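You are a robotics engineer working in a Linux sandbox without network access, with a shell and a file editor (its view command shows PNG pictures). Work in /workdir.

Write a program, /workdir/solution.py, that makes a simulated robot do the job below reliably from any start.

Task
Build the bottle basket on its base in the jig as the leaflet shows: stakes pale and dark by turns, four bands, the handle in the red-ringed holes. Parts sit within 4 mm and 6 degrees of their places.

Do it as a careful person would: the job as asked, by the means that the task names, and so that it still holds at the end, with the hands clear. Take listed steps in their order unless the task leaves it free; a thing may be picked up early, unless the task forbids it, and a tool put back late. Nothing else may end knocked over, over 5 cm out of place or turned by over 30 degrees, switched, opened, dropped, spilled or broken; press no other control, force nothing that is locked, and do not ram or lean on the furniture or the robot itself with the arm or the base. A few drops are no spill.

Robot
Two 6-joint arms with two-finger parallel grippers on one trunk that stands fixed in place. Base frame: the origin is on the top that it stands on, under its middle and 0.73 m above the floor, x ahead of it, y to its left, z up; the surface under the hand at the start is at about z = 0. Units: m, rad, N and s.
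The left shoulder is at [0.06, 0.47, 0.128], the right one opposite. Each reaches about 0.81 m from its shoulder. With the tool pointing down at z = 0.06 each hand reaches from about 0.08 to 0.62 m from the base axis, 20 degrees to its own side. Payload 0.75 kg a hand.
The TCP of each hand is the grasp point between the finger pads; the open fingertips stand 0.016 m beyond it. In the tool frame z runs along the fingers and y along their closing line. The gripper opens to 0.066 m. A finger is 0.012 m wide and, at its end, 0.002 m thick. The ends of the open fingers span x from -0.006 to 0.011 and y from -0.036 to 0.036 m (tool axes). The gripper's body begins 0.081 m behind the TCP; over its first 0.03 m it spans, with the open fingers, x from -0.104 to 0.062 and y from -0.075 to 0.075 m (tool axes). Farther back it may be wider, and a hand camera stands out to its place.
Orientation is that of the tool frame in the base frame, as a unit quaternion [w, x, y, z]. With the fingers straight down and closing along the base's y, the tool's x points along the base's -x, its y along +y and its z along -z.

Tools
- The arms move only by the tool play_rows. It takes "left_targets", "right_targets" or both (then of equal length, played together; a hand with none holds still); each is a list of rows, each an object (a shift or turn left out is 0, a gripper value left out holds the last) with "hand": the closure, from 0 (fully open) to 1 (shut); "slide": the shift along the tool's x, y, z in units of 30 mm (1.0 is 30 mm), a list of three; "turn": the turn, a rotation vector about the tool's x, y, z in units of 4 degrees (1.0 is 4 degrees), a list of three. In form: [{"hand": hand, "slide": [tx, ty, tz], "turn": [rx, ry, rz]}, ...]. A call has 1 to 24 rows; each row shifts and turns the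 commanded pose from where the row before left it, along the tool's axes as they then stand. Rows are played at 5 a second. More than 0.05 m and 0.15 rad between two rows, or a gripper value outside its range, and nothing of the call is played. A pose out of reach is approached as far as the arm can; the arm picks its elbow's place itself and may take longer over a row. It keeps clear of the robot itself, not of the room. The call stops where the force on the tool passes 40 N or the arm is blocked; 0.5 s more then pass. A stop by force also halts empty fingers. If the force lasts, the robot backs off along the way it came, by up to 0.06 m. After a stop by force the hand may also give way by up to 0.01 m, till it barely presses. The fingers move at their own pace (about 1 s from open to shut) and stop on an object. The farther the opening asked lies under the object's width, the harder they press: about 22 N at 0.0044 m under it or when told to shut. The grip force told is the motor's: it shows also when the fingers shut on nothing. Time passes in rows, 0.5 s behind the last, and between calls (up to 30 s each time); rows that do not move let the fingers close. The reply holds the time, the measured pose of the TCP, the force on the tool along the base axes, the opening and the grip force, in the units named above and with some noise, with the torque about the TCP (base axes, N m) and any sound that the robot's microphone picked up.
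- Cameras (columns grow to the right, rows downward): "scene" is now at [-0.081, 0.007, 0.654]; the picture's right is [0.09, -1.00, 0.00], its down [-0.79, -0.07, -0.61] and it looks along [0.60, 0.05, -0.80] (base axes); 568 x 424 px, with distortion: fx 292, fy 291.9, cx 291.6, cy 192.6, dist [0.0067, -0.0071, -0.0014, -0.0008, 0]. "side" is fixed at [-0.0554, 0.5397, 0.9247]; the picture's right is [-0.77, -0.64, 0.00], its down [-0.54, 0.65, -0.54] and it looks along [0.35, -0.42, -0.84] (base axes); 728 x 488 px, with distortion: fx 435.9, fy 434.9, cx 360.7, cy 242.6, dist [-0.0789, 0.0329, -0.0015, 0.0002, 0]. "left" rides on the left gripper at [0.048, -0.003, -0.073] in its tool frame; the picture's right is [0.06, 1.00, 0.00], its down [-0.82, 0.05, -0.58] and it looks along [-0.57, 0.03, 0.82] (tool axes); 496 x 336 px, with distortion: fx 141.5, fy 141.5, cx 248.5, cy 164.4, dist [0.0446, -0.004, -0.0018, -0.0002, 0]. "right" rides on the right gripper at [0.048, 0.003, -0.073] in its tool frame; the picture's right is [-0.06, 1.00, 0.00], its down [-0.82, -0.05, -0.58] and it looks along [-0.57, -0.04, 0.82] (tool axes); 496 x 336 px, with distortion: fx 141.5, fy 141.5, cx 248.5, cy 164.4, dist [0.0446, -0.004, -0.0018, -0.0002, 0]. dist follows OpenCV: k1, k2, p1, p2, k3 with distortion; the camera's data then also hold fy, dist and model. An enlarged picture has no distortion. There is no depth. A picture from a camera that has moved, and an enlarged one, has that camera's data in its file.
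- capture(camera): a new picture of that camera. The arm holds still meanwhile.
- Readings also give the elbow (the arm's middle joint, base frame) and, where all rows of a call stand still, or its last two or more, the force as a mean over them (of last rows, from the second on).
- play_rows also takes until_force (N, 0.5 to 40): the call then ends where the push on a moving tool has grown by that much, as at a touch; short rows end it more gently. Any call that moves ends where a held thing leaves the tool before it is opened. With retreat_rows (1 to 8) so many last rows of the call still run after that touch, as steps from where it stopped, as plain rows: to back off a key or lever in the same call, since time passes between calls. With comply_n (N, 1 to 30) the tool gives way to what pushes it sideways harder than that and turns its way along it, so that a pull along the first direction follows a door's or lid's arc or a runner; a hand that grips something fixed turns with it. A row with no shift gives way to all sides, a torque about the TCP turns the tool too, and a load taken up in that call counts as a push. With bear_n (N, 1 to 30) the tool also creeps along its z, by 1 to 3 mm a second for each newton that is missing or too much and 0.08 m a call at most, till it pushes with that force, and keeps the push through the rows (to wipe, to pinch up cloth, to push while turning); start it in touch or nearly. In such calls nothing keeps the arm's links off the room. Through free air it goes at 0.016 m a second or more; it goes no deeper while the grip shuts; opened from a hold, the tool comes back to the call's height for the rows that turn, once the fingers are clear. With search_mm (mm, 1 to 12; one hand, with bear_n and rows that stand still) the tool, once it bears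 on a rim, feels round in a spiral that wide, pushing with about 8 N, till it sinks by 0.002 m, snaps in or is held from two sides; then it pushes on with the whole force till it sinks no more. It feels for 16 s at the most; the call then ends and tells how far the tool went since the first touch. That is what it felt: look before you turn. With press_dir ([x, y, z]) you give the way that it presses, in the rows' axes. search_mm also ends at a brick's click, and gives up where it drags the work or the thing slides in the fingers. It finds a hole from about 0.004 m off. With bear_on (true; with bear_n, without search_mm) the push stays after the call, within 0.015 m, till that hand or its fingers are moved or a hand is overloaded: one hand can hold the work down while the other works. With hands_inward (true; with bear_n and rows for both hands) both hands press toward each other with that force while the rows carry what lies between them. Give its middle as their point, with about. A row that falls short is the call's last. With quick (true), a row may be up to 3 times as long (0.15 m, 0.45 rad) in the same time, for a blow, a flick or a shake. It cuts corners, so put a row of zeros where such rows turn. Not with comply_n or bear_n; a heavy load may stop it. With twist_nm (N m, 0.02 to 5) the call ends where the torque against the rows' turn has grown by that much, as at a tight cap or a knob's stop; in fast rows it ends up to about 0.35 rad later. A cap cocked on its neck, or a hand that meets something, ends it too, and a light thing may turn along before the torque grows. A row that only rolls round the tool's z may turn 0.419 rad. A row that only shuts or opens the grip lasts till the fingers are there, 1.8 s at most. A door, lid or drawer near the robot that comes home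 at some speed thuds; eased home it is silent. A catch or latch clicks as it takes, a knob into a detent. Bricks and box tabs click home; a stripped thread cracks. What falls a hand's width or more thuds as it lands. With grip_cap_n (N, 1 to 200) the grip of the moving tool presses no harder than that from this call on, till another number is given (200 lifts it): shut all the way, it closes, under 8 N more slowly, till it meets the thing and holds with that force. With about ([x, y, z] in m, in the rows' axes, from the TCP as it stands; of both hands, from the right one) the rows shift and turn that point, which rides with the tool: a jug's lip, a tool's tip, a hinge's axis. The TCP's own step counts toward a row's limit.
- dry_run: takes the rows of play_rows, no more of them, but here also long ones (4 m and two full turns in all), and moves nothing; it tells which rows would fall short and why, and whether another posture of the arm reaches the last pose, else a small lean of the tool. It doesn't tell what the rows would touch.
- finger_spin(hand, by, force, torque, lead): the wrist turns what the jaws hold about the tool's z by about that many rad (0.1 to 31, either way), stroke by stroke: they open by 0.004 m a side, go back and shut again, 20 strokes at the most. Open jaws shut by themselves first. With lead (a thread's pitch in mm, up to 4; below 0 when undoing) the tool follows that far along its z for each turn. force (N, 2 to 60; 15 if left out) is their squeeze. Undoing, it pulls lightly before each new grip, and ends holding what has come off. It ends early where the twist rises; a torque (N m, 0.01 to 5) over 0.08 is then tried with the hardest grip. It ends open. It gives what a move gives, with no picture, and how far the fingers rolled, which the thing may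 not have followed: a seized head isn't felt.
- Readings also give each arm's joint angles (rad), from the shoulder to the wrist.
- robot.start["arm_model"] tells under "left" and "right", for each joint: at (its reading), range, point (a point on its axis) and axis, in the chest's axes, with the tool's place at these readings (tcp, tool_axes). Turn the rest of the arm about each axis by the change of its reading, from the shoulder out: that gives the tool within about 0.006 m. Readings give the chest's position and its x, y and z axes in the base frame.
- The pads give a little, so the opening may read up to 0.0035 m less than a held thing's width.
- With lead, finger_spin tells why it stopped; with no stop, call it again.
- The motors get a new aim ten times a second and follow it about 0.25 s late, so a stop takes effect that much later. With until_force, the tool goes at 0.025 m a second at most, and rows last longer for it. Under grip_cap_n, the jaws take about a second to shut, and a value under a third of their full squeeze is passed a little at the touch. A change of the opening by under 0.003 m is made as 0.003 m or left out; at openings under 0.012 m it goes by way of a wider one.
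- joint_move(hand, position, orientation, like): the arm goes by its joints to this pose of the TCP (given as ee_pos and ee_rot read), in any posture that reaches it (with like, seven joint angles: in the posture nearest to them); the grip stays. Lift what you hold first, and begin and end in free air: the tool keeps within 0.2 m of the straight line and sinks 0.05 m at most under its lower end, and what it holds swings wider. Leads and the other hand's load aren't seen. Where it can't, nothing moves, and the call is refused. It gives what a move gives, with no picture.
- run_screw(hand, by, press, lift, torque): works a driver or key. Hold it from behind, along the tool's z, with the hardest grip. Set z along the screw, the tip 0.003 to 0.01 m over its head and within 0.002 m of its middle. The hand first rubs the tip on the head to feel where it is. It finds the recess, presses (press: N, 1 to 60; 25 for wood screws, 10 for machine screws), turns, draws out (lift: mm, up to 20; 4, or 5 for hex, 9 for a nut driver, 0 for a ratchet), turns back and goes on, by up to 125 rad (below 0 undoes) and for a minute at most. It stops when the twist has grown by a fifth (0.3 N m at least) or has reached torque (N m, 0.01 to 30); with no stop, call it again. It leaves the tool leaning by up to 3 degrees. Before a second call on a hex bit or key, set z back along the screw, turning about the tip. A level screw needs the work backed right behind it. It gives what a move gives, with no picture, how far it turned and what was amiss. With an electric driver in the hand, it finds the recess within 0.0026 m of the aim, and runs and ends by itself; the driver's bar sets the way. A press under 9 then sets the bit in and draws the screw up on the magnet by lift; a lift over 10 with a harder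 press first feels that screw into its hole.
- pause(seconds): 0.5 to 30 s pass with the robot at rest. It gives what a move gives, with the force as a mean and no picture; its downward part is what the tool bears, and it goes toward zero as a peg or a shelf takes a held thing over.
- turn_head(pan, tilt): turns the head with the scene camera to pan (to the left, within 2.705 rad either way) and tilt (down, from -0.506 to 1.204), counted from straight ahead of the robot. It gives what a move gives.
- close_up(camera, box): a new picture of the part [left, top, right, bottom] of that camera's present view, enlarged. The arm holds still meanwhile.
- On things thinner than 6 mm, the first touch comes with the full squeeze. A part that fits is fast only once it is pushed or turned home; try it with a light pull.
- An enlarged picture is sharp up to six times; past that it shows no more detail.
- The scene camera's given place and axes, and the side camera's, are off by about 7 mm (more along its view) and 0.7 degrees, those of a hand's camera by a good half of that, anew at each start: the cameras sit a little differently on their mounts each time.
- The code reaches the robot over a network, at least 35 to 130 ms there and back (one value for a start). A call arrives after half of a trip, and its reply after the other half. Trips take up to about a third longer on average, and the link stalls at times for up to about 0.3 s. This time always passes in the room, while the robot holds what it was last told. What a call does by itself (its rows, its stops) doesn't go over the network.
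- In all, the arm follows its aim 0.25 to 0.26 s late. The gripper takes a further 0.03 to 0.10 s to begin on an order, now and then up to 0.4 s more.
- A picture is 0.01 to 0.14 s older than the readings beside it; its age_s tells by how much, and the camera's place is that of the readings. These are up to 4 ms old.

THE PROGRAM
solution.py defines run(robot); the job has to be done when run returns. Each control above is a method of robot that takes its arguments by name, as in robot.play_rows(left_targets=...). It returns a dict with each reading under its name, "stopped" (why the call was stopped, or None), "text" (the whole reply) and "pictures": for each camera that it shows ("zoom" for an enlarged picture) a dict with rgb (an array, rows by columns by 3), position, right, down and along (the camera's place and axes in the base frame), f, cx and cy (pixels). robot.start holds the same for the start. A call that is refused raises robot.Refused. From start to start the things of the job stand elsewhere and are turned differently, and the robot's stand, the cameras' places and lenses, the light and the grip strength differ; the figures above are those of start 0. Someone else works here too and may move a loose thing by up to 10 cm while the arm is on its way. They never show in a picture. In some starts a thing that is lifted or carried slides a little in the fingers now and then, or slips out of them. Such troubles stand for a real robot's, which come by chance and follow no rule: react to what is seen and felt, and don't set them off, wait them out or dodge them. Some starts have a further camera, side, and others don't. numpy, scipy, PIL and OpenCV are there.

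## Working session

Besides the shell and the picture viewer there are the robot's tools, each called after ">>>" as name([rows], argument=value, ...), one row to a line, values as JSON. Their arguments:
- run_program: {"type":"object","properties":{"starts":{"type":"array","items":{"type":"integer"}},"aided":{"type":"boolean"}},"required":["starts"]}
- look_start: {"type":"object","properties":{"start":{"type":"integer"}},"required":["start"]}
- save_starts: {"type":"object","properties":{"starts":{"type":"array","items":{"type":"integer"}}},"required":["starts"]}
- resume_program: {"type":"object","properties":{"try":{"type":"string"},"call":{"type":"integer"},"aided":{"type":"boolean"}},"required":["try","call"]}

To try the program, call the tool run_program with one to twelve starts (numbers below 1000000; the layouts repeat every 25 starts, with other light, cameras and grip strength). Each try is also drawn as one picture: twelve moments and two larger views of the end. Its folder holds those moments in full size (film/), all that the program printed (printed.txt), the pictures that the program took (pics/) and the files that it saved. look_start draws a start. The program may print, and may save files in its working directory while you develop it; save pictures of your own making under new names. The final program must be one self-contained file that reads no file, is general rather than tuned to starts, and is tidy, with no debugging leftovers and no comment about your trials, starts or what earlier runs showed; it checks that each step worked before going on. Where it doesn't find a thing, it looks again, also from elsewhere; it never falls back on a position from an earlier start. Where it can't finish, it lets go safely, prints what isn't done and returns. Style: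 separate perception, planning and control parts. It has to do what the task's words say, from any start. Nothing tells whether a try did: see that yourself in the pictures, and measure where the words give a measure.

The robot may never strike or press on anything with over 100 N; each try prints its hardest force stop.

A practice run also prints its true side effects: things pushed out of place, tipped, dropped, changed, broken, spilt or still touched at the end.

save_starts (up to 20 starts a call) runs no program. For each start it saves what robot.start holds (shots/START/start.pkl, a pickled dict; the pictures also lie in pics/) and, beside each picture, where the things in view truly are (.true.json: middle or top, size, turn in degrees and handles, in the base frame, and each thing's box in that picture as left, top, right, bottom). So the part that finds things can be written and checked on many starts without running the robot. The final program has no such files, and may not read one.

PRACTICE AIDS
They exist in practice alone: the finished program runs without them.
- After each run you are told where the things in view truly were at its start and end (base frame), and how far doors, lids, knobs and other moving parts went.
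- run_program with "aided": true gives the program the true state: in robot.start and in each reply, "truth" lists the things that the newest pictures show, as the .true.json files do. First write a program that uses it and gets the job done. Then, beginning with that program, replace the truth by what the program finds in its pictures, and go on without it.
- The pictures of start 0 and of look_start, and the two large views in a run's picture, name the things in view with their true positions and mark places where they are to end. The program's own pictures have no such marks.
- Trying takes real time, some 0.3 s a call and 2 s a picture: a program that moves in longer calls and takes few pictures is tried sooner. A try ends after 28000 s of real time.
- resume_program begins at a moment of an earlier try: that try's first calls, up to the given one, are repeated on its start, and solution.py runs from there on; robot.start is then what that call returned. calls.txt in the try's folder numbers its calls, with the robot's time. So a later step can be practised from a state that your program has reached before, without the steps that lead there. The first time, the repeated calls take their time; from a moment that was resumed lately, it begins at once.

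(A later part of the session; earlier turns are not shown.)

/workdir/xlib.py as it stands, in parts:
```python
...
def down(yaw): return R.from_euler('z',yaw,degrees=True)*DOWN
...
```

```bash
mkdir -p /workdir/src /workdir/old; cd /workdir; mv g?.py e?.py old/; cat > src/10_geometry.py <<'E'
"""Builds the bottle basket in the leaflet's order: dark stakes, pale stakes, four bands, handle.

The head camera finds the parts. Each arm then learns its own errors by looking at the holes of
the base, and every part is measured in the fingers before it is set down.

Parts of this file: dimensions, geometry, calibration, perception, planning, control, the job.
Poses are 4 x 4 matrices, in metres, in a frame whose z = 0 is the table.
"""
import itertools
from dataclasses import dataclass

import cv2
import numpy as np
from scipy import ndimage
from scipy.optimize import least_squares
from scipy.spatial.transform import Rotation

# ======================================================================================
# Dimensions of the kit
# ======================================================================================

BASE_TOP = 0.026
BASE_RADIUS = 0.070
HOLE_CIRCLE = 0.058
HOLE_RADIUS = 0.0039
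HOLE_PLANE = 0.0253             # where a bore begins, under its chamfer
HOLE_COUNT = 16
HANDLE_HOLES = (0, 8)           # the red-ringed ones

STAKE_RADIUS = 0.0035
STAKE_LENGTH = 0.126
RACK_TOP = 0.024
RACK_FLOOR = 0.006
RACK_PITCH = (0.040, 0.034)

UP = np.array([0.0, 0.0, 1.0])


# ======================================================================================
# Geometry
# ======================================================================================

def unit(v):
    v = np.asarray(v, float)
    return v / np.linalg.norm(v, axis=-1, keepdims=True)


def turn(vector):
    """The rotation matrix of a rotation vector."""
    return cv2.Rodrigues(np.asarray(vector, float).reshape(3, 1))[0]


def turn_vector(matrix):
    return Rotation.from_matrix(matrix[:3, :3]).as_rotvec()


def pose(position=(0, 0, 0), rotation=None):
    result = np.eye(4)
    result[:3, 3] = position
    if rotation is not None:
        result[:3, :3] = rotation
    return result


def small_pose(six):
    """The pose made of a shift and a rotation vector."""
    return pose(six[:3], turn(six[3:6]))


def inverse(frame):
    return pose(-frame[:3, :3].T @ frame[:3, 3], frame[:3, :3].T)


def apply(frame, points):
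    return np.asarray(points, float) @ frame[:3, :3].T + frame[:3, 3]


def shifted(frame, by):
    return pose(frame[:3, 3] + by, frame[:3, :3])


def blend(first, second, share):
    """The pose that lies this share of the way from the first pose to the second."""
    rotation = first[:3, :3] @ turn(share * turn_vector(first[:3, :3].T @ second[:3, :3]))
    return pose(first[:3, 3] + share * (second[:3, 3] - first[:3, 3]), rotation)


def heading(angle):
    """Level unit vectors at these angles from the x axis."""
    angle = np.asarray(angle, float)
    return np.stack([np.cos(angle), np.sin(angle), np.zeros_like(angle)], axis=-1)


def bearing(vector):
    return float(np.arctan2(vector[1], vector[0]))


def wrapped(angle):
    return (angle + np.pi) % (2 * np.pi) - np.pi


def at_height(points, z):
    points = np.array(points, float)
    points[..., 2] = z
    return points


def level(vector):
    return at_height(vector, 0.0)


def circle(centre, radius, count=24, start=0.0):
    return np.asarray(centre) + radius * heading(start + np.arange(count) * 2 * np.pi / count)


def leaning(azimuth, lean):
    """Tool axes: fingers down, then leant towards the azimuth, with the camera underneath."""
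    return turn(azimuth * UP) @ turn([0, -lean, 0]) @ np.diag([-1.0, 1.0, -1.0])


def segment_distance(points, starts, ends):
    """Distances from points (n) to segments (m), as an n x m array."""
    along = np.atleast_2d(ends) - np.atleast_2d(starts)
    offset = np.atleast_2d(points)[:, None] - np.atleast_2d(starts)
    share = np.clip((offset * along).sum(-1) / np.maximum((along * along).sum(-1), 1e-12), 0, 1)
    return np.linalg.norm(offset - share[..., None] * along, axis=-1)


class View:
    """A picture together with its lens and the pose of its camera."""

    def __init__(self, picture, frame=None):
        self.picture = picture
        self.height, self.width = picture["rgb"].shape[:2]
        self.focal = np.array([picture["f"], picture.get("fy", picture["f"])], float)
        self.middle = np.array([picture["cx"], picture["cy"]], float)
        self.distortion = np.asarray(picture.get("dist", np.zeros(5)), float)
        axes = np.stack([picture["right"], picture["down"], picture["along"]], axis=1)
        self.given = pose(picture["position"], Rotation.from_matrix(axes).as_matrix())
        self.frame = self.given if frame is None else frame

    def placed(self, frame):
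        return View(self.picture, frame)

    @property
    def eye(self):
        return self.frame[:3, 3]

    def project(self, points, frame=None):
        local = apply(inverse(self.frame if frame is None else frame), points)
        flat = local[..., :2] / np.maximum(local[..., 2:], 1e-3)
        if self.distortion.any():
            k1, k2, p1, p2, _ = self.distortion
            x, y = flat[..., 0], flat[..., 1]
            r2 = np.minimum(x * x + y * y, 6.0)
            gain = 1 + k1 * r2 + k2 * r2 * r2
            flat = np.stack([x * gain + 2 * p1 * x * y + p2 * (r2 + 2 * x * x),
                             y * gain + 2 * p2 * x * y + p1 * (r2 + 2 * y * y)], axis=-1)
        return flat * self.focal + self.middle

    def shows(self, points, margin=1.0):
        pixels = self.project(points)
        limit = np.array([self.width, self.height]) - 1 - margin
        return ((pixels >= margin) & (pixels <= limit)).all(-1)

    def colours(self, points):
        """The colours seen where these points lie (the border's, outside the picture)."""
        pixels = self.project(points).astype(np.float32)
        rows = pixels.reshape(-1, pixels.shape[-2], 2)
        image = self.picture["rgb"].astype(np.float32)
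        parts = [cv2.remap(image, rows[i:i + 30000], None, cv2.INTER_LINEAR,
                           borderMode=cv2.BORDER_REPLICATE) for i in range(0, len(rows), 30000)]
        return np.concatenate(parts).reshape(pixels.shape[:-1] + (3,))

    def box_around(self, points, least_zoom=6.0):
        """A box inside the picture, of the picture's shape, that holds these points."""
        size = np.array([self.width, self.height], float)
        pixels = np.clip(self.project(points).reshape(-1, 2), 0, size)
        low, high = pixels.min(0), pixels.max(0)
        span = size * np.clip(((high - low) / size).max(), 1 / least_zoom, 1.0)
        corner = np.clip((low + high - span) / 2, 0, size - span)
        return [float(v) for v in (*corner, *(corner + span))]


def level_grid(centre, half_width, step):
    """Points of a level square, indexed by x and then by y."""
    ticks = np.arange(-round(half_width / step), round(half_width / step) + 1) * step
    x, y = np.meshgrid(ticks, ticks, indexing="ij")
    return np.asarray(centre) + np.stack([x, y, np.zeros_like(x)], axis=-1)


class Kinematics:
    """An arm as its motors read it."""

    JOINTS = [0, 1, 3, 4, 5, 6]     # the third of the seven listed joints does not move

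    def __init__(self, model, chest):
        self.rest = np.array(model["at"])[self.JOINTS]
        self.limits = np.array(model["range"])[self.JOINTS]
        self.points = apply(chest, np.array(model["point"])[self.JOINTS])
        self.axes = unit(np.array(model["axis"])[self.JOINTS]) @ chest[:3, :3].T
        tool_axes = Rotation.from_matrix(np.array(model["tool_axes"]).T).as_matrix()
        self.tool = chest @ pose(model["tcp"], tool_axes)
        self.shoulder = self.points[1]

    def links(self, joints):
        """The motion of each link away from the rest posture."""
        motion, motions = np.eye(4), []
        for point, axis, angle in zip(self.points, self.axes, joints - self.rest):
            rotation = turn(axis * angle)
            motion = motion @ pose(point - rotation @ point, rotation)
            motions.append(motion)
        return np.array(motions)

    def forward(self, joints):
        return self.links(joints)[-1] @ self.tool

    def skeleton(self, joints):
        """Points on the six joint axes, those axes, and the tool pose."""
        links = self.links(joints)
        points = np.einsum("nij,nj->ni", links[:, :3, :3], self.points) + links[:, :3, 3]
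        return points, np.einsum("nij,nj->ni", links[:, :3, :3], self.axes), links[-1] @ self.tool

    def jacobian(self, joints, point=None):
        points, axes, tool = self.skeleton(joints)
        point = tool[:3, 3] if point is None else point
        return np.vstack([np.cross(axes, point - points).T, axes.T]), tool

    def solve(self, target, seed):
        """Joint angles near the seed that reach the target, or None."""
        joints = np.array(seed, float)
        for _ in range(40):
            jacobian, tool = self.jacobian(joints)
            error = np.r_[target[:3, 3] - tool[:3, 3], turn_vector(target[:3, :3] @ tool[:3, :3].T)]
            if np.abs(error).max() < 1e-6:
                return joints
            step = np.linalg.solve(jacobian.T @ jacobian + 1e-6 * np.eye(6), jacobian.T @ error)
            joints += step * min(1.0, 0.4 / np.abs(step).max())
        return None
E
cat > src/20_calibration.py <<'E'


# ======================================================================================
# Calibration
# ======================================================================================

MARK_NOISE = 0.00015            # of a hole's measured centre


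def mark_errors(view, frame, marks, seen):
    """How far the marks lie from where they were seen, in units of the noise."""
    distance = np.linalg.norm(marks - view.eye, axis=1, keepdims=True)
    error = (view.project(marks, frame) - view.project(seen)) / view.focal * distance / MARK_NOISE
    return softened(error.ravel())


def softened(error):
    """Errors rescaled so that far outliers weigh little in a least-squares fit."""
    return np.sign(error) * np.sqrt(9.0 * np.log1p(error * error / 9.0))


class ArmModel:
    """Where a hand and its camera truly are for given joint readings.

    The unknowns are the joints' zero errors, the sag of shoulder and elbow, the camera's seat
    and the place of the arm's stand. Each picture of known marks refines them.
    """

    PRIOR = np.r_[[0.02] * 3, [0.05] * 3, [0.02] * 2, [0.004] * 3, [0.008] * 3,
                  0.008, 0.008, 0.002, 0.003, 0.003, 0.01]
    PLAY = np.r_[[0.0003] * 3, [0.001] * 3]      # what is left unexplained in any one posture

    def __init__(self, kinematics, camera_seat):
        self.kinematics = kinematics
        self.camera_seat = camera_seat
        self.values = np.zeros(len(self.PRIOR))
        self.weight = np.diag(1 / self.PRIOR)    # square root of the information matrix
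        self.play = np.zeros(6)

    def tool(self, joints, values=None, play=None):
        values = self.values if values is None else values
        points = self.kinematics.skeleton(joints)[0]
        levers = np.linalg.norm((points[4] - points[1:3])[:, :2], axis=1)
        bent = joints + values[:6]
        bent[1:3] += values[6:8] * (levers - (0.45, 0.3))
        stand = pose(self.kinematics.shoulder)
        placed = stand @ small_pose(values[14:20]) @ inverse(stand) @ self.kinematics.forward(bent)
        return placed @ small_pose(self.play if play is None else play)

    def seat(self, values=None):
        """The camera's pose in the tool frame."""
        return self.camera_seat @ small_pose((self.values if values is None else values)[8:14])

    def joints_for(self, target, seed):
        """The readings at which the tool is truly at the target, or None."""
        joints = np.array(seed, float)
        for _ in range(3):
            wanted = self.kinematics.forward(joints) @ inverse(self.tool(joints)) @ target
            joints = self.kinematics.solve(wanted, joints)
            if joints is None:
                return None
        return joints

    def learn(self, joints, view, marks, seen, keep=True):
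        """Fits the model to marks seen by the hand camera; returns the corrected view."""
        count = len(self.values)

        def camera(x):
            return self.tool(joints, x[:count], x[count:]) @ self.seat(x[:count])

        def errors(x):
            return np.r_[self.weight @ (x[:count] - self.values), x[count:] / self.PLAY,
                         mark_errors(view, camera(x), marks, seen)]

        fit = least_squares(errors, np.r_[self.values, self.play], x_scale=0.001, max_nfev=30)
        if keep:
            covariance = np.linalg.inv(fit.jac.T @ fit.jac)[:count, :count]
            self.weight = np.linalg.cholesky(np.linalg.inv(covariance)).T
            self.values, self.play = fit.x[:count], fit.x[count:]
        return view.placed(camera(fit.x))


def fit_fixed_camera(view, marks, seen):
    """The view moved so that the marks appear where they were seen."""
    def errors(x):
        return np.r_[x / np.r_[[0.03] * 3, [0.012] * 3],
                     mark_errors(view, view.frame @ small_pose(x), marks, seen)]
    return view.placed(view.frame @ small_pose(least_squares(errors, np.zeros(6), x_scale=0.001).x))
E
cat > src/30_perception_base.py <<'E'


# ======================================================================================
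# Perception: the base and its holes
# ======================================================================================

@dataclass
class Base:
    centre: np.ndarray
    angle: float                # of hole 0, a red-ringed one

    @property
    def holes(self):
        return circle(at_height(self.centre, HOLE_PLANE), HOLE_CIRCLE, HOLE_COUNT, self.angle)

    @property
    def outline(self):
        return circle(at_height(self.centre, BASE_TOP), BASE_RADIUS + 0.008)


def disc_kernel(inner, outer):
    ticks = np.arange(-int(outer), int(outer) + 1)
    radius = np.hypot(*np.meshgrid(ticks, ticks))
    kernel = ((radius >= inner) & (radius <= outer)).astype(np.float32)
    return kernel / kernel.sum()


def mean_around(image, inner, outer):
    return cv2.filter2D(image.astype(np.float32), -1, disc_kernel(inner, outer))


def redness(colours):
    return np.log((colours[..., 0] + 8) / (colours[..., 1] + 8))


def best_peaks(score, count, apart):
    """The indices of the highest local maxima of an array."""
    peaks = np.argwhere(score == ndimage.maximum_filter(score, size=apart))
    return [tuple(p) for p in peaks[np.argsort(-score[tuple(peaks.T)])[:count]]]


def base_candidates(view, step=0.004):
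    """Places on the table that look like the brown disc on its paler jig, best first."""
    grid = level_grid([0.3, 0.0, BASE_TOP], 0.5, step)
    red = redness(view.colours(grid)) * view.shows(grid)
    radius = BASE_RADIUS / step
    score = mean_around(np.minimum(red, 0.6), 0, 0.85 * radius) \
        - 0.5 * mean_around(np.clip(red, 0, 0.6), 1.15 * radius, 1.3 * radius)
    return [grid[p] for p in best_peaks(score, 3, int(radius))]


def match_hole_ring(view, centre, angles, step=0.001):
    """Searches the base's plane for the ring of holes. Returns its holes as seen, and a score."""
    grid = level_grid(at_height(centre, HOLE_PLANE), 0.11, step)
    colours = view.colours(grid)
    around = mean_around(colours[..., 0], 5.5, 7.5)
    dark = np.clip(1 - mean_around(colours[..., 0], 0, 2.8) / (around + 5), 0, 0.6) * view.shows(grid)
    dark = cv2.GaussianBlur(cv2.dilate(dark.astype(np.float32), np.ones((3, 3))), (0, 0), 1.2)
    red = redness(colours)
    ringed = np.clip(mean_around(red, 5, 7) - mean_around(red, 9, 12), 0, 0.3) * (dark > 0.2)
    ringed = cv2.dilate(ringed.astype(np.float32), np.ones((5, 5)))
    middle, reach = len(grid) // 2, 42
    best = (-1.0, None)
    for angle, scale in itertools.product(angles, (0.93, 0.965, 1.0, 1.035, 1.07)):
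        offsets = circle((0, 0, 0), HOLE_CIRCLE * scale, HOLE_COUNT, angle)
        windows = [np.s_[i - reach:i + reach + 1, j - reach:j + reach + 1]
                   for i, j in middle + np.round(offsets[:, :2] / step).astype(int)]
        score = sum(dark[w] for w in windows) + 3 * sum(ringed[windows[k]] for k in HANDLE_HOLES)
        i, j = np.unravel_index(score.argmax(), score.shape)
        if score[i, j] > best[0]:
            best = (score[i, j], grid[middle + i - reach, middle + j - reach] + offsets)
    return best[1], best[0] / HOLE_COUNT


def locate_hole(view, guess, tolerance, step=0.00025):
    """The centre of the round, dark bore near the guess, or None."""
    grid = level_grid(guess, HOLE_RADIUS + tolerance + 0.002, step)
    red = cv2.GaussianBlur(view.colours(grid)[..., 0], (0, 0), 1.0)
    wood, bore = np.percentile(red, 65), np.percentile(red, 4)
    if bore > 0.5 * wood:
        return None
    limit = 0.62 * bore + 0.38 * wood
    labels, count = ndimage.label(ndimage.binary_fill_holes(red < limit))
    for label in range(1, count + 1):
        blob = labels == label
        points = grid[blob]
        area = len(points) * step ** 2 / (np.pi * HOLE_RADIUS ** 2)
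        if not 0.6 < area < 1.4 or not view.shows(points, margin=2).all():
            continue
        centre = points.mean(0)
        roundness = np.linalg.norm(points - centre, axis=1).max() / (HOLE_RADIUS * np.sqrt(area))
        if roundness < 1.2 and np.linalg.norm(centre - guess) < tolerance:
            return centre
    return None


def locate_holes(view, holes, guesses, tolerance):
    """Those of the holes that show near their guesses, and where they show."""
    found = [(hole, locate_hole(view, guess, tolerance)) for hole, guess in zip(holes, guesses)]
    found = [(hole, seen) for hole, seen in found if seen is not None]
    return np.array([f[0] for f in found]).reshape(-1, 3), np.array([f[1] for f in found]).reshape(-1, 3)


def find_base(view, guess):
    """The base in an enlarged picture and the camera levelled by it, or None."""
    ring, score = match_hole_ring(view, guess, np.radians(np.arange(0, 180, 2.5)))
    if score < 0.3:
        return None
    base = Base(at_height(ring.mean(0), BASE_TOP), bearing(ring[0] - ring[8]))
    marks, seen = locate_holes(view, base.holes, ring, 0.005)
    if len(marks) < 12:
        return None
    return base, fit_fixed_camera(view, marks, seen)
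E
cat > t1.py <<'E'
import sys,pickle,glob,time
for f in sorted(glob.glob('src/[123]0_*.py')): exec(open(f).read())
np.set_printoptions(precision=4, suppress=True, linewidth=160)
def load(d):
    L=pickle.load(open(d+'/log.pkl','rb')); out={}; last=None
    for tag,r,cmd,pics in L:
        if 'clock' in r: last=r
        if pics:
            p=dict(list(pics.values())[0]); im=cv2.imread(f'{d}/{tag}.png')
            if im is None: continue
            p['rgb']=im[:,:,::-1].copy(); p['read']=last; out[tag]=p
    return out
def readpose(r,h):
    w,x,y,z=r[h+'_ee_rot']; return pose(r[h+'_ee_pos'],Rotation.from_quat([x,y,z,w]).as_matrix())
if __name__=='__main__':
  out={}
  for s in (1,3,6,16):
    d=f'runs/008_start{s}'; P=load(d); Bc,am=pickle.load(open(d+'/B.pkl','rb')); st=pickle.load(open(f'shots/{s}/start.pkl','rb'))
    c=base_candidates(View(P['scene_full'])); t=time.time(); base,sv=find_base(View(P['sc_base']),c[0]); print(s,Bc,np.array(c)[:,:2].ravel(),base,np.degrees(turn_vector(sv.frame@inverse(sv.given))),sv.eye-sv.given[:3,3],time.time()-t)
    for h in ('left','right'):
        K=Kinematics(am[h],pose([0,0,0.128])); seat=inverse(readpose(st,h))@View(st['pictures'][h]).given
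        M=ArmModel(K,seat); E=[]; obs=[]
        for i in range(30):
            p=P[f'{h}_{i}']; v=View(p); q=K.solve(v.given@inverse(seat),np.array(p['read'][h+'_joint angles'])[K.JOINTS]); M.play[:]=0
            v=v.placed(M.tool(q)@M.seat())
            if i<3:
                ring,sc=match_hole_ring(v,base.centre,base.angle+np.radians(np.arange(-10,11,2.5))); m,seen=locate_holes(v,base.holes,ring,0.005); v=M.learn(q,v,m,seen,keep=False)
            m,seen=locate_holes(v,base.holes,base.holes,0.004); e=np.linalg.norm((seen-m).mean(0)); v2=M.learn(q,v,m,seen)
            m2,seen2=locate_holes(v2,base.holes,base.holes,0.004); E.append((len(m),e*1e3,np.sqrt(((m2-seen2)**2).sum(1).mean())*1e3)); obs.append((q,v2,m2,seen2))
            if i in(5,9): print('   ',i,(M.values*1e3).round(1)[8:14])
        E=np.array(E); print(h,'n',E[:,0].min(),E[:,0].mean().round(1),'pred err',' '.join('%.1f'%e for e in E[:,1]),'res %.2f'%E[:,2].mean()); print('   ',' '.join('%.1f'%v for v in M.values*1e3))
E
python3 t1.py
```

```text
1 [ 0.355  -0.0403  0.026 ] [ 0.344 -0.036  0.552 -0.148  0.404 -0.216] Base(centre=array([ 0.343, -0.039,  0.026]), angle=1.5707963267948966) [ 0.786  -0.3676 -0.2614] [-0.0104 -0.0062  0.0076] 0.07792997360229492
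    5 [1.5 2.8 2.3 3.4 2.8 0.6]
    9 [1.8 2.3 2.8 2.8 2.6 0.7]
left n 11.0 14.5 pred err 0.0 0.0 0.0 1.8 0.3 1.7 0.5 0.4 0.2 0.9 0.3 0.9 0.1 0.5 0.2 0.5 0.2 0.2 0.1 0.1 0.1 0.4 0.2 0.2 0.4 0.6 0.3 0.3 0.2 0.2 res 0.10
    11.0 5.9 -5.2 -39.6 -49.0 10.6 2.5 -8.0 1.8 2.2 2.8 2.7 3.4 0.3 -21.5 1.9 0.8 5.0 -1.1 -2.5
    5 [-0.4  2.8 -3.9  9.  -3.6 -1.4]
    9 [-0.5  2.9 -3.8  9.4 -3.4 -1.5]
right n 12.0 15.5 pred err 0.0 0.0 0.0 0.2 0.0 0.6 0.3 0.5 0.2 0.5 0.4 0.3 0.0 0.1 0.1 0.5 0.2 0.5 0.4 0.4 0.4 0.5 0.3 0.3 0.2 0.1 0.1 0.2 0.5 0.6 res 0.07
    -2.0 -0.4 0.3 12.9 -33.4 29.3 0.4 -1.2 -0.3 3.3 -3.9 9.6 -3.6 -1.7 -19.9 -0.2 -0.1 -1.4 -1.3 -0.3
3 [0.355  0.0597 0.026 ] [ 0.384  0.08   0.56  -0.056  0.428 -0.12 ] Base(centre=array([0.37 , 0.065, 0.026]), angle=1.5707963267948966) [-0.7765  0.4114  0.7666] [ 0.0172  0.0032 -0.0127] 0.07111382484436035
    5 [0.4 3.6 0.4 8.7 3.1 2.2]
    9 [0.2 3.9 0.2 8.4 3.5 2.8]
left n 12.0 15.3 pred err 0.0 0.0 0.0 0.3 0.9 0.3 0.2 0.3 0.6 0.2 0.8 0.2 0.5 0.1 0.2 0.3 0.4 0.4 0.3 0.2 0.4 0.4 0.3 0.4 0.3 0.1 0.3 0.2 0.1 0.1 res 0.08
    5.3 2.3 3.5 -19.4 -24.9 -4.2 -2.4 -7.3 0.3 3.6 0.3 8.3 4.0 3.0 10.5 5.8 0.6 1.2 -1.3 -1.3
    5 [ 3.   0.5  8.9  8.3 -2.  -3.8]
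    9 [ 3.1  0.3  8.8  7.8 -2.1 -3.8]
right n 12.0 15.5 pred err 0.0 0.0 0.0 0.5 0.9 0.6 0.1 0.2 0.6 0.4 0.6 0.5 0.5 0.0 0.9 0.2 0.3 0.5 0.2 0.5 0.5 0.2 0.2 0.3 0.4 0.5 0.6 0.2 0.8 0.1 res 0.09
    -10.5 -7.9 11.2 41.6 -31.3 -50.7 -3.2 4.8 3.1 0.4 8.5 6.8 -1.9 -3.5 10.8 1.9 1.4 -3.8 -0.8 -2.7
6 [0.355  0.0097 0.026 ] [ 0.364  0.02   0.564 -0.2    0.428 -0.168] Base(centre=array([0.366, 0.014, 0.026]), angle=1.5707963267948966) [ 0.3865  0.4264 -0.5843] [ 0.0093  0.001  -0.0036] 0.07225942611694336
    5 [ 2.   1.5 -0.3  1.  -1.4 -2.8]
    9 [ 1.9  1.3 -0.   0.8 -1.6 -2.5]
left n 12.0 15.5 pred err 0.0 0.0 0.0 0.5 2.7 1.0 0.3 0.8 0.9 0.3 0.8 1.4 0.8 0.5 0.6 0.6 1.1 0.6 0.7 1.5 0.1 0.6 1.4 0.5 0.4 0.2 0.1 0.1 0.4 0.9 res 0.07
    0.3 2.0 -1.3 1.6 -6.5 28.2 -2.1 -3.1 2.2 1.0 0.7 0.7 -2.3 -2.8 8.6 3.9 1.2 2.6 1.2 0.6
    5 [-3.6 -1.6 -2.7  9.1 -2.4 -2.6]
    9 [-4.1 -2.3 -2.6  8.4 -2.5 -1.8]
right n 13.0 15.8 pred err 0.0 0.0 0.0 0.8 0.7 1.0 0.4 1.2 0.5 0.8 0.6 1.1 0.8 0.2 0.9 0.5 0.4 1.0 0.9 1.2 2.0 1.4 0.4 1.6 2.2 0.7 0.7 0.6 0.5 1.1 res 0.10
    -5.6 -0.4 8.2 16.8 -26.6 -24.5 -2.4 3.1 -3.6 -1.4 -3.3 7.7 -2.0 -2.7 7.7 1.8 1.2 -4.1 -5.4 -0.4
16 [ 0.305  -0.0403  0.026 ] [ 0.308 -0.04   0.496 -0.204  0.368 -0.216] Base(centre=array([ 0.309, -0.035,  0.026]), angle=1.5707963267948966) [-0.4447 -0.1699  0.2534] [-0.0013  0.0029 -0.0029] 0.0717160701751709
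    5 [-0.6  1.4 -1.2  3.   3.3  2.4]
    9 [-0.1  1.7 -0.8  2.   3.4  2.5]
left n 13.0 15.6 pred err 0.0 0.0 0.0 0.8 1.0 0.4 0.5 0.7 0.4 0.5 0.5 0.3 0.2 0.7 0.2 0.5 0.7 0.2 0.7 0.3 0.3 0.5 0.7 0.2 0.4 0.4 0.8 0.4 0.4 1.2 res 0.09
    4.6 7.8 -4.9 -20.2 -8.8 -0.1 -2.2 -5.7 0.2 1.3 -0.3 2.2 2.5 2.2 0.7 5.6 0.6 2.4 -1.5 -1.4
    5 [ 1.2  1.4 -6.1  1.1  0.9  0.8]
    9 [ 0.6  1.5 -6.1  0.3  1.8  1.6]
right n 13.0 15.7 pred err 0.0 0.0 0.0 0.2 0.3 0.7 0.7 0.3 0.3 0.4 0.3 0.2 0.2 0.2 0.3 0.7 0.4 0.3 0.6 0.6 0.4 0.2 0.7 0.8 0.7 0.3 0.6 0.5 0.7 0.8 res 0.08
    -1.5 0.6 5.9 10.0 0.7 17.0 2.8 -4.3 1.0 1.6 -6.4 -0.2 1.2 1.5 5.2 3.5 0.7 -2.3 -4.9 -0.6
```

```bash
cd /workdir && ls -la . src runs old && wc -l src/* && cat src/10_geometry.py
```

```text
.:
total 208
drwxr-xr-x  9 agent agent   4096 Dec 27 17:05 .
drwxr-xr-x 22 root  root    4096 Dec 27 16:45 ..
-rw-r--r--  1 agent agent     70 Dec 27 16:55 b.sh
-rw-r--r--  1 agent agent 137557 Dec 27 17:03 calib.pkl
-rw-r--r--  1 agent agent   1034 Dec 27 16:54 kin.py
-rw-r--r--  1 agent agent    750 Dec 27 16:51 mont.py
drwxr-xr-x  2 agent agent   4096 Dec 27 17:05 old
drwxr-xr-x  2 agent agent   4096 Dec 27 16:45 pics
drwxr-xr-x 12 agent agent   4096 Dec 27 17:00 runs
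drwxr-xr-x 22 agent agent   4096 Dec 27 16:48 shots
-rw-r--r--  1 agent agent   8740 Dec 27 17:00 solution.py
drwxr-xr-x  2 agent agent   4096 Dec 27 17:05 src
drwxr-xr-x  3 agent agent   4096 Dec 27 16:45 start0
-rw-r--r--  1 agent agent   2189 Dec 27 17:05 t1.py
drwxr-xr-x  2 agent agent   4096 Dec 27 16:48 v
-rw-r--r--  1 agent agent   3462 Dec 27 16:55 xlib.py
-rw-r--r--  1 agent agent   2610 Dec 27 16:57 xservo.py

old:
total 48
drwxr-xr-x 2 agent agent 4096 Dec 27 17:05 .
drwxr-xr-x 9 agent agent 4096 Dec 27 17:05 ..
-rw-r--r-- 1 agent agent 1119 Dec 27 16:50 e1.py
-rw-r--r-- 1 agent agent 1642 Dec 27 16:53 e2.py
-rw-r--r-- 1 agent agent 1560 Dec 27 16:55 e3.py
-rw-r--r-- 1 agent agent 1659 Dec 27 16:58 e4.py
-rw-r--r-- 1 agent agent 1653 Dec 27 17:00 e5.py
-rw-r--r-- 1 agent agent 2538 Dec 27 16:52 g1.py
-rw-r--r-- 1 agent agent  562 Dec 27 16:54 g2.py
-rw-r--r-- 1 agent agent 2998 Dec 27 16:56 g3.py
-rw-r--r-- 1 agent agent 1152 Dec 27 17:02 g4.py
-rw-r--r-- 1 agent agent 1465 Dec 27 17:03 g5.py

runs:
total 48
drwxr-xr-x 12 agent agent 4096 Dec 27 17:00 .
drwxr-xr-x  9 agent agent 4096 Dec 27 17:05 ..
drwxr-xr-x  4 agent agent 4096 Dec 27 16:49 002_start0
drwxr-xr-x  4 agent agent 4096 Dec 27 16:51 003_start0
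drwxr-xr-x  4 agent agent 4096 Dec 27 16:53 004_start0
drwxr-xr-x  4 agent agent 4096 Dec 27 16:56 005_start0
drwxr-xr-x  4 agent agent 4096 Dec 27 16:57 006_start0
drwxr-xr-x  4 agent agent 4096 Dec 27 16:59 007_start0
drwxr-xr-x  4 agent agent 4096 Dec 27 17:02 008_start1
drwxr-xr-x  4 agent agent 4096 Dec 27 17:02 008_start16
drwxr-xr-x  4 agent agent 4096 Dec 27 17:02 008_start3
drwxr-xr-x  4 agent agent 4096 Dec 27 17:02 008_start6

src:
total 32
drwxr-xr-x 2 agent agent 4096 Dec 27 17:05 .
drwxr-xr-x 9 agent agent 4096 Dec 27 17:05 ..
-rw-r--r-- 1 agent agent 9161 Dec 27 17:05 10_geometry.py
-rw-r--r-- 1 agent agent 3935 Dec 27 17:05 20_calibration.py
-rw-r--r-- 1 agent agent 5035 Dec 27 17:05 30_perception_base.py
  239 src/10_geometry.py
   88 src/20_calibration.py
  113 src/30_perception_base.py
  440 total
"""Builds the bottle basket in the leaflet's order: dark stakes, pale stakes, four bands, handle.

The head camera finds the parts. Each arm then learns its own errors by looking at the holes of
the base, and every part is measured in the fingers before it is set down.

Parts of this file: dimensions, geometry, calibration, perception, planning, control, the job.
Poses are 4 x 4 matrices, in metres, in a frame whose z = 0 is the table.
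"""
import itertools
from dataclasses import dataclass

import cv2
import numpy as np
from scipy import ndimage
from scipy.optimize import least_squares
from scipy.spatial.transform import Rotation

# ======================================================================================
# Dimensions of the kit
# ======================================================================================

BASE_TOP = 0.026
BASE_RADIUS = 0.070
HOLE_CIRCLE = 0.058
HOLE_RADIUS = 0.0039
HOLE_PLANE = 0.0253             # where a bore begins, under its chamfer
HOLE_COUNT = 16
HANDLE_HOLES = (0, 8)           # the red-ringed ones

STAKE_RADIUS = 0.0035
STAKE_LENGTH = 0.126
RACK_TOP = 0.024
RACK_FLOOR = 0.006
RACK_PITCH = (0.040, 0.034)

UP = np.array([0.0, 0.0, 1.0])


# ======================================================================================
# Geometry
# ======================================================================================

def unit(v):
    v = np.asarray(v, float)
    return v / np.linalg.norm(v, axis=-1, keepdims=True)


def turn(vector):
    """The rotation matrix of a rotation vector."""
    return cv2.Rodrigues(np.asarray(vector, float).reshape(3, 1))[0]


def turn_vector(matrix):
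    return Rotation.from_matrix(matrix[:3, :3]).as_rotvec()


def pose(position=(0, 0, 0), rotation=None):
    result = np.eye(4)
    result[:3, 3] = position
    if rotation is not None:
        result[:3, :3] = rotation
    return result


def small_pose(six):
    """The pose made of a shift and a rotation vector."""
    return pose(six[:3], turn(six[3:6]))


def inverse(frame):
    return pose(-frame[:3, :3].T @ frame[:3, 3], frame[:3, :3].T)


def apply(frame, points):
    return np.asarray(points, float) @ frame[:3, :3].T + frame[:3, 3]


def shifted(frame, by):
    return pose(frame[:3, 3] + by, frame[:3, :3])


def blend(first, second, share):
    """The pose that lies this share of the way from the first pose to the second."""
    rotation = first[:3, :3] @ turn(share * turn_vector(first[:3, :3].T @ second[:3, :3]))
    return pose(first[:3, 3] + share * (second[:3, 3] - first[:3, 3]), rotation)


def heading(angle):
    """Level unit vectors at these angles from the x axis."""
    angle = np.asarray(angle, float)
    return np.stack([np.cos(angle), np.sin(angle), np.zeros_like(angle)], axis=-1)


def bearing(vector):
    return float(np.arctan2(vector[1], vector[0]))


def wrapped(angle):
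    return (angle + np.pi) % (2 * np.pi) - np.pi


def at_height(points, z):
    points = np.array(points, float)
    points[..., 2] = z
    return points


def level(vector):
    return at_height(vector, 0.0)


def circle(centre, radius, count=24, start=0.0):
    return np.asarray(centre) + radius * heading(start + np.arange(count) * 2 * np.pi / count)


def leaning(azimuth, lean):
    """Tool axes: fingers down, then leant towards the azimuth, with the camera underneath."""
    return turn(azimuth * UP) @ turn([0, -lean, 0]) @ np.diag([-1.0, 1.0, -1.0])


def segment_distance(points, starts, ends):
    """Distances from points (n) to segments (m), as an n x m array."""
    along = np.atleast_2d(ends) - np.atleast_2d(starts)
    offset = np.atleast_2d(points)[:, None] - np.atleast_2d(starts)
    share = np.clip((offset * along).sum(-1) / np.maximum((along * along).sum(-1), 1e-12), 0, 1)
    return np.linalg.norm(offset - share[..., None] * along, axis=-1)


class View:
    """A picture together with its lens and the pose of its camera."""

    def __init__(self, picture, frame=None):
        self.picture = picture
        self.height, self.width = picture["rgb"].shape[:2]
        self.focal = np.array([picture["f"], picture.get("fy", picture["f"])], float)
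        self.middle = np.array([picture["cx"], picture["cy"]], float)
        self.distortion = np.asarray(picture.get("dist", np.zeros(5)), float)
        axes = np.stack([picture["right"], picture["down"], picture["along"]], axis=1)
        self.given = pose(picture["position"], Rotation.from_matrix(axes).as_matrix())
        self.frame = self.given if frame is None else frame

    def placed(self, frame):
        return View(self.picture, frame)

    @property
    def eye(self):
        return self.frame[:3, 3]

    def project(self, points, frame=None):
        local = apply(inverse(self.frame if frame is None else frame), points)
        flat = local[..., :2] / np.maximum(local[..., 2:], 1e-3)
        if self.distortion.any():
            k1, k2, p1, p2, _ = self.distortion
            x, y = flat[..., 0], flat[..., 1]
            r2 = np.minimum(x * x + y * y, 6.0)
            gain = 1 + k1 * r2 + k2 * r2 * r2
            flat = np.stack([x * gain + 2 * p1 * x * y + p2 * (r2 + 2 * x * x),
                             y * gain + 2 * p2 * x * y + p1 * (r2 + 2 * y * y)], axis=-1)
        return flat * self.focal + self.middle

    def shows(self, points, margin=1.0):
        pixels = self.project(points)
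        limit = np.array([self.width, self.height]) - 1 - margin
        return ((pixels >= margin) & (pixels <= limit)).all(-1)

    def colours(self, points):
        """The colours seen where these points lie (the border's, outside the picture)."""
        pixels = self.project(points).astype(np.float32)
        rows = pixels.reshape(-1, pixels.shape[-2], 2)
        image = self.picture["rgb"].astype(np.float32)
        parts = [cv2.remap(image, rows[i:i + 30000], None, cv2.INTER_LINEAR,
                           borderMode=cv2.BORDER_REPLICATE) for i in range(0, len(rows), 30000)]
        return np.concatenate(parts).reshape(pixels.shape[:-1] + (3,))

    def box_around(self, points, least_zoom=6.0):
        """A box inside the picture, of the picture's shape, that holds these points."""
        size = np.array([self.width, self.height], float)
        pixels = np.clip(self.project(points).reshape(-1, 2), 0, size)
        low, high = pixels.min(0), pixels.max(0)
        span = size * np.clip(((high - low) / size).max(), 1 / least_zoom, 1.0)
        corner = np.clip((low + high - span) / 2, 0, size - span)
        return [float(v) for v in (*corner, *(corner + span))]


def level_grid(centre, half_width, step):
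    """Points of a level square, indexed by x and then by y."""
    ticks = np.arange(-round(half_width / step), round(half_width / step) + 1) * step
    x, y = np.meshgrid(ticks, ticks, indexing="ij")
    return np.asarray(centre) + np.stack([x, y, np.zeros_like(x)], axis=-1)


class Kinematics:
    """An arm as its motors read it."""

    JOINTS = [0, 1, 3, 4, 5, 6]     # the third of the seven listed joints does not move

    def __init__(self, model, chest):
        self.rest = np.array(model["at"])[self.JOINTS]
        self.limits = np.array(model["range"])[self.JOINTS]
        self.points = apply(chest, np.array(model["point"])[self.JOINTS])
        self.axes = unit(np.array(model["axis"])[self.JOINTS]) @ chest[:3, :3].T
        tool_axes = Rotation.from_matrix(np.array(model["tool_axes"]).T).as_matrix()
        self.tool = chest @ pose(model["tcp"], tool_axes)
        self.shoulder = self.points[1]

    def links(self, joints):
        """The motion of each link away from the rest posture."""
        motion, motions = np.eye(4), []
        for point, axis, angle in zip(self.points, self.axes, joints - self.rest):
            rotation = turn(axis * angle)
            motion = motion @ pose(point - rotation @ point, rotation)
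            motions.append(motion)
        return np.array(motions)

    def forward(self, joints):
        return self.links(joints)[-1] @ self.tool

    def skeleton(self, joints):
        """Points on the six joint axes, those axes, and the tool pose."""
        links = self.links(joints)
        points = np.einsum("nij,nj->ni", links[:, :3, :3], self.points) + links[:, :3, 3]
        return points, np.einsum("nij,nj->ni", links[:, :3, :3], self.axes), links[-1] @ self.tool

    def jacobian(self, joints, point=None):
        points, axes, tool = self.skeleton(joints)
        point = tool[:3, 3] if point is None else point
        return np.vstack([np.cross(axes, point - points).T, axes.T]), tool

    def solve(self, target, seed):
        """Joint angles near the seed that reach the target, or None."""
        joints = np.array(seed, float)
        for _ in range(40):
            jacobian, tool = self.jacobian(joints)
            error = np.r_[target[:3, 3] - tool[:3, 3], turn_vector(target[:3, :3] @ tool[:3, :3].T)]
            if np.abs(error).max() < 1e-6:
                return joints
            step = np.linalg.solve(jacobian.T @ jacobian + 1e-6 * np.eye(6), jacobian.T @ error)
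            joints += step * min(1.0, 0.4 / np.abs(step).max())
        return None
```

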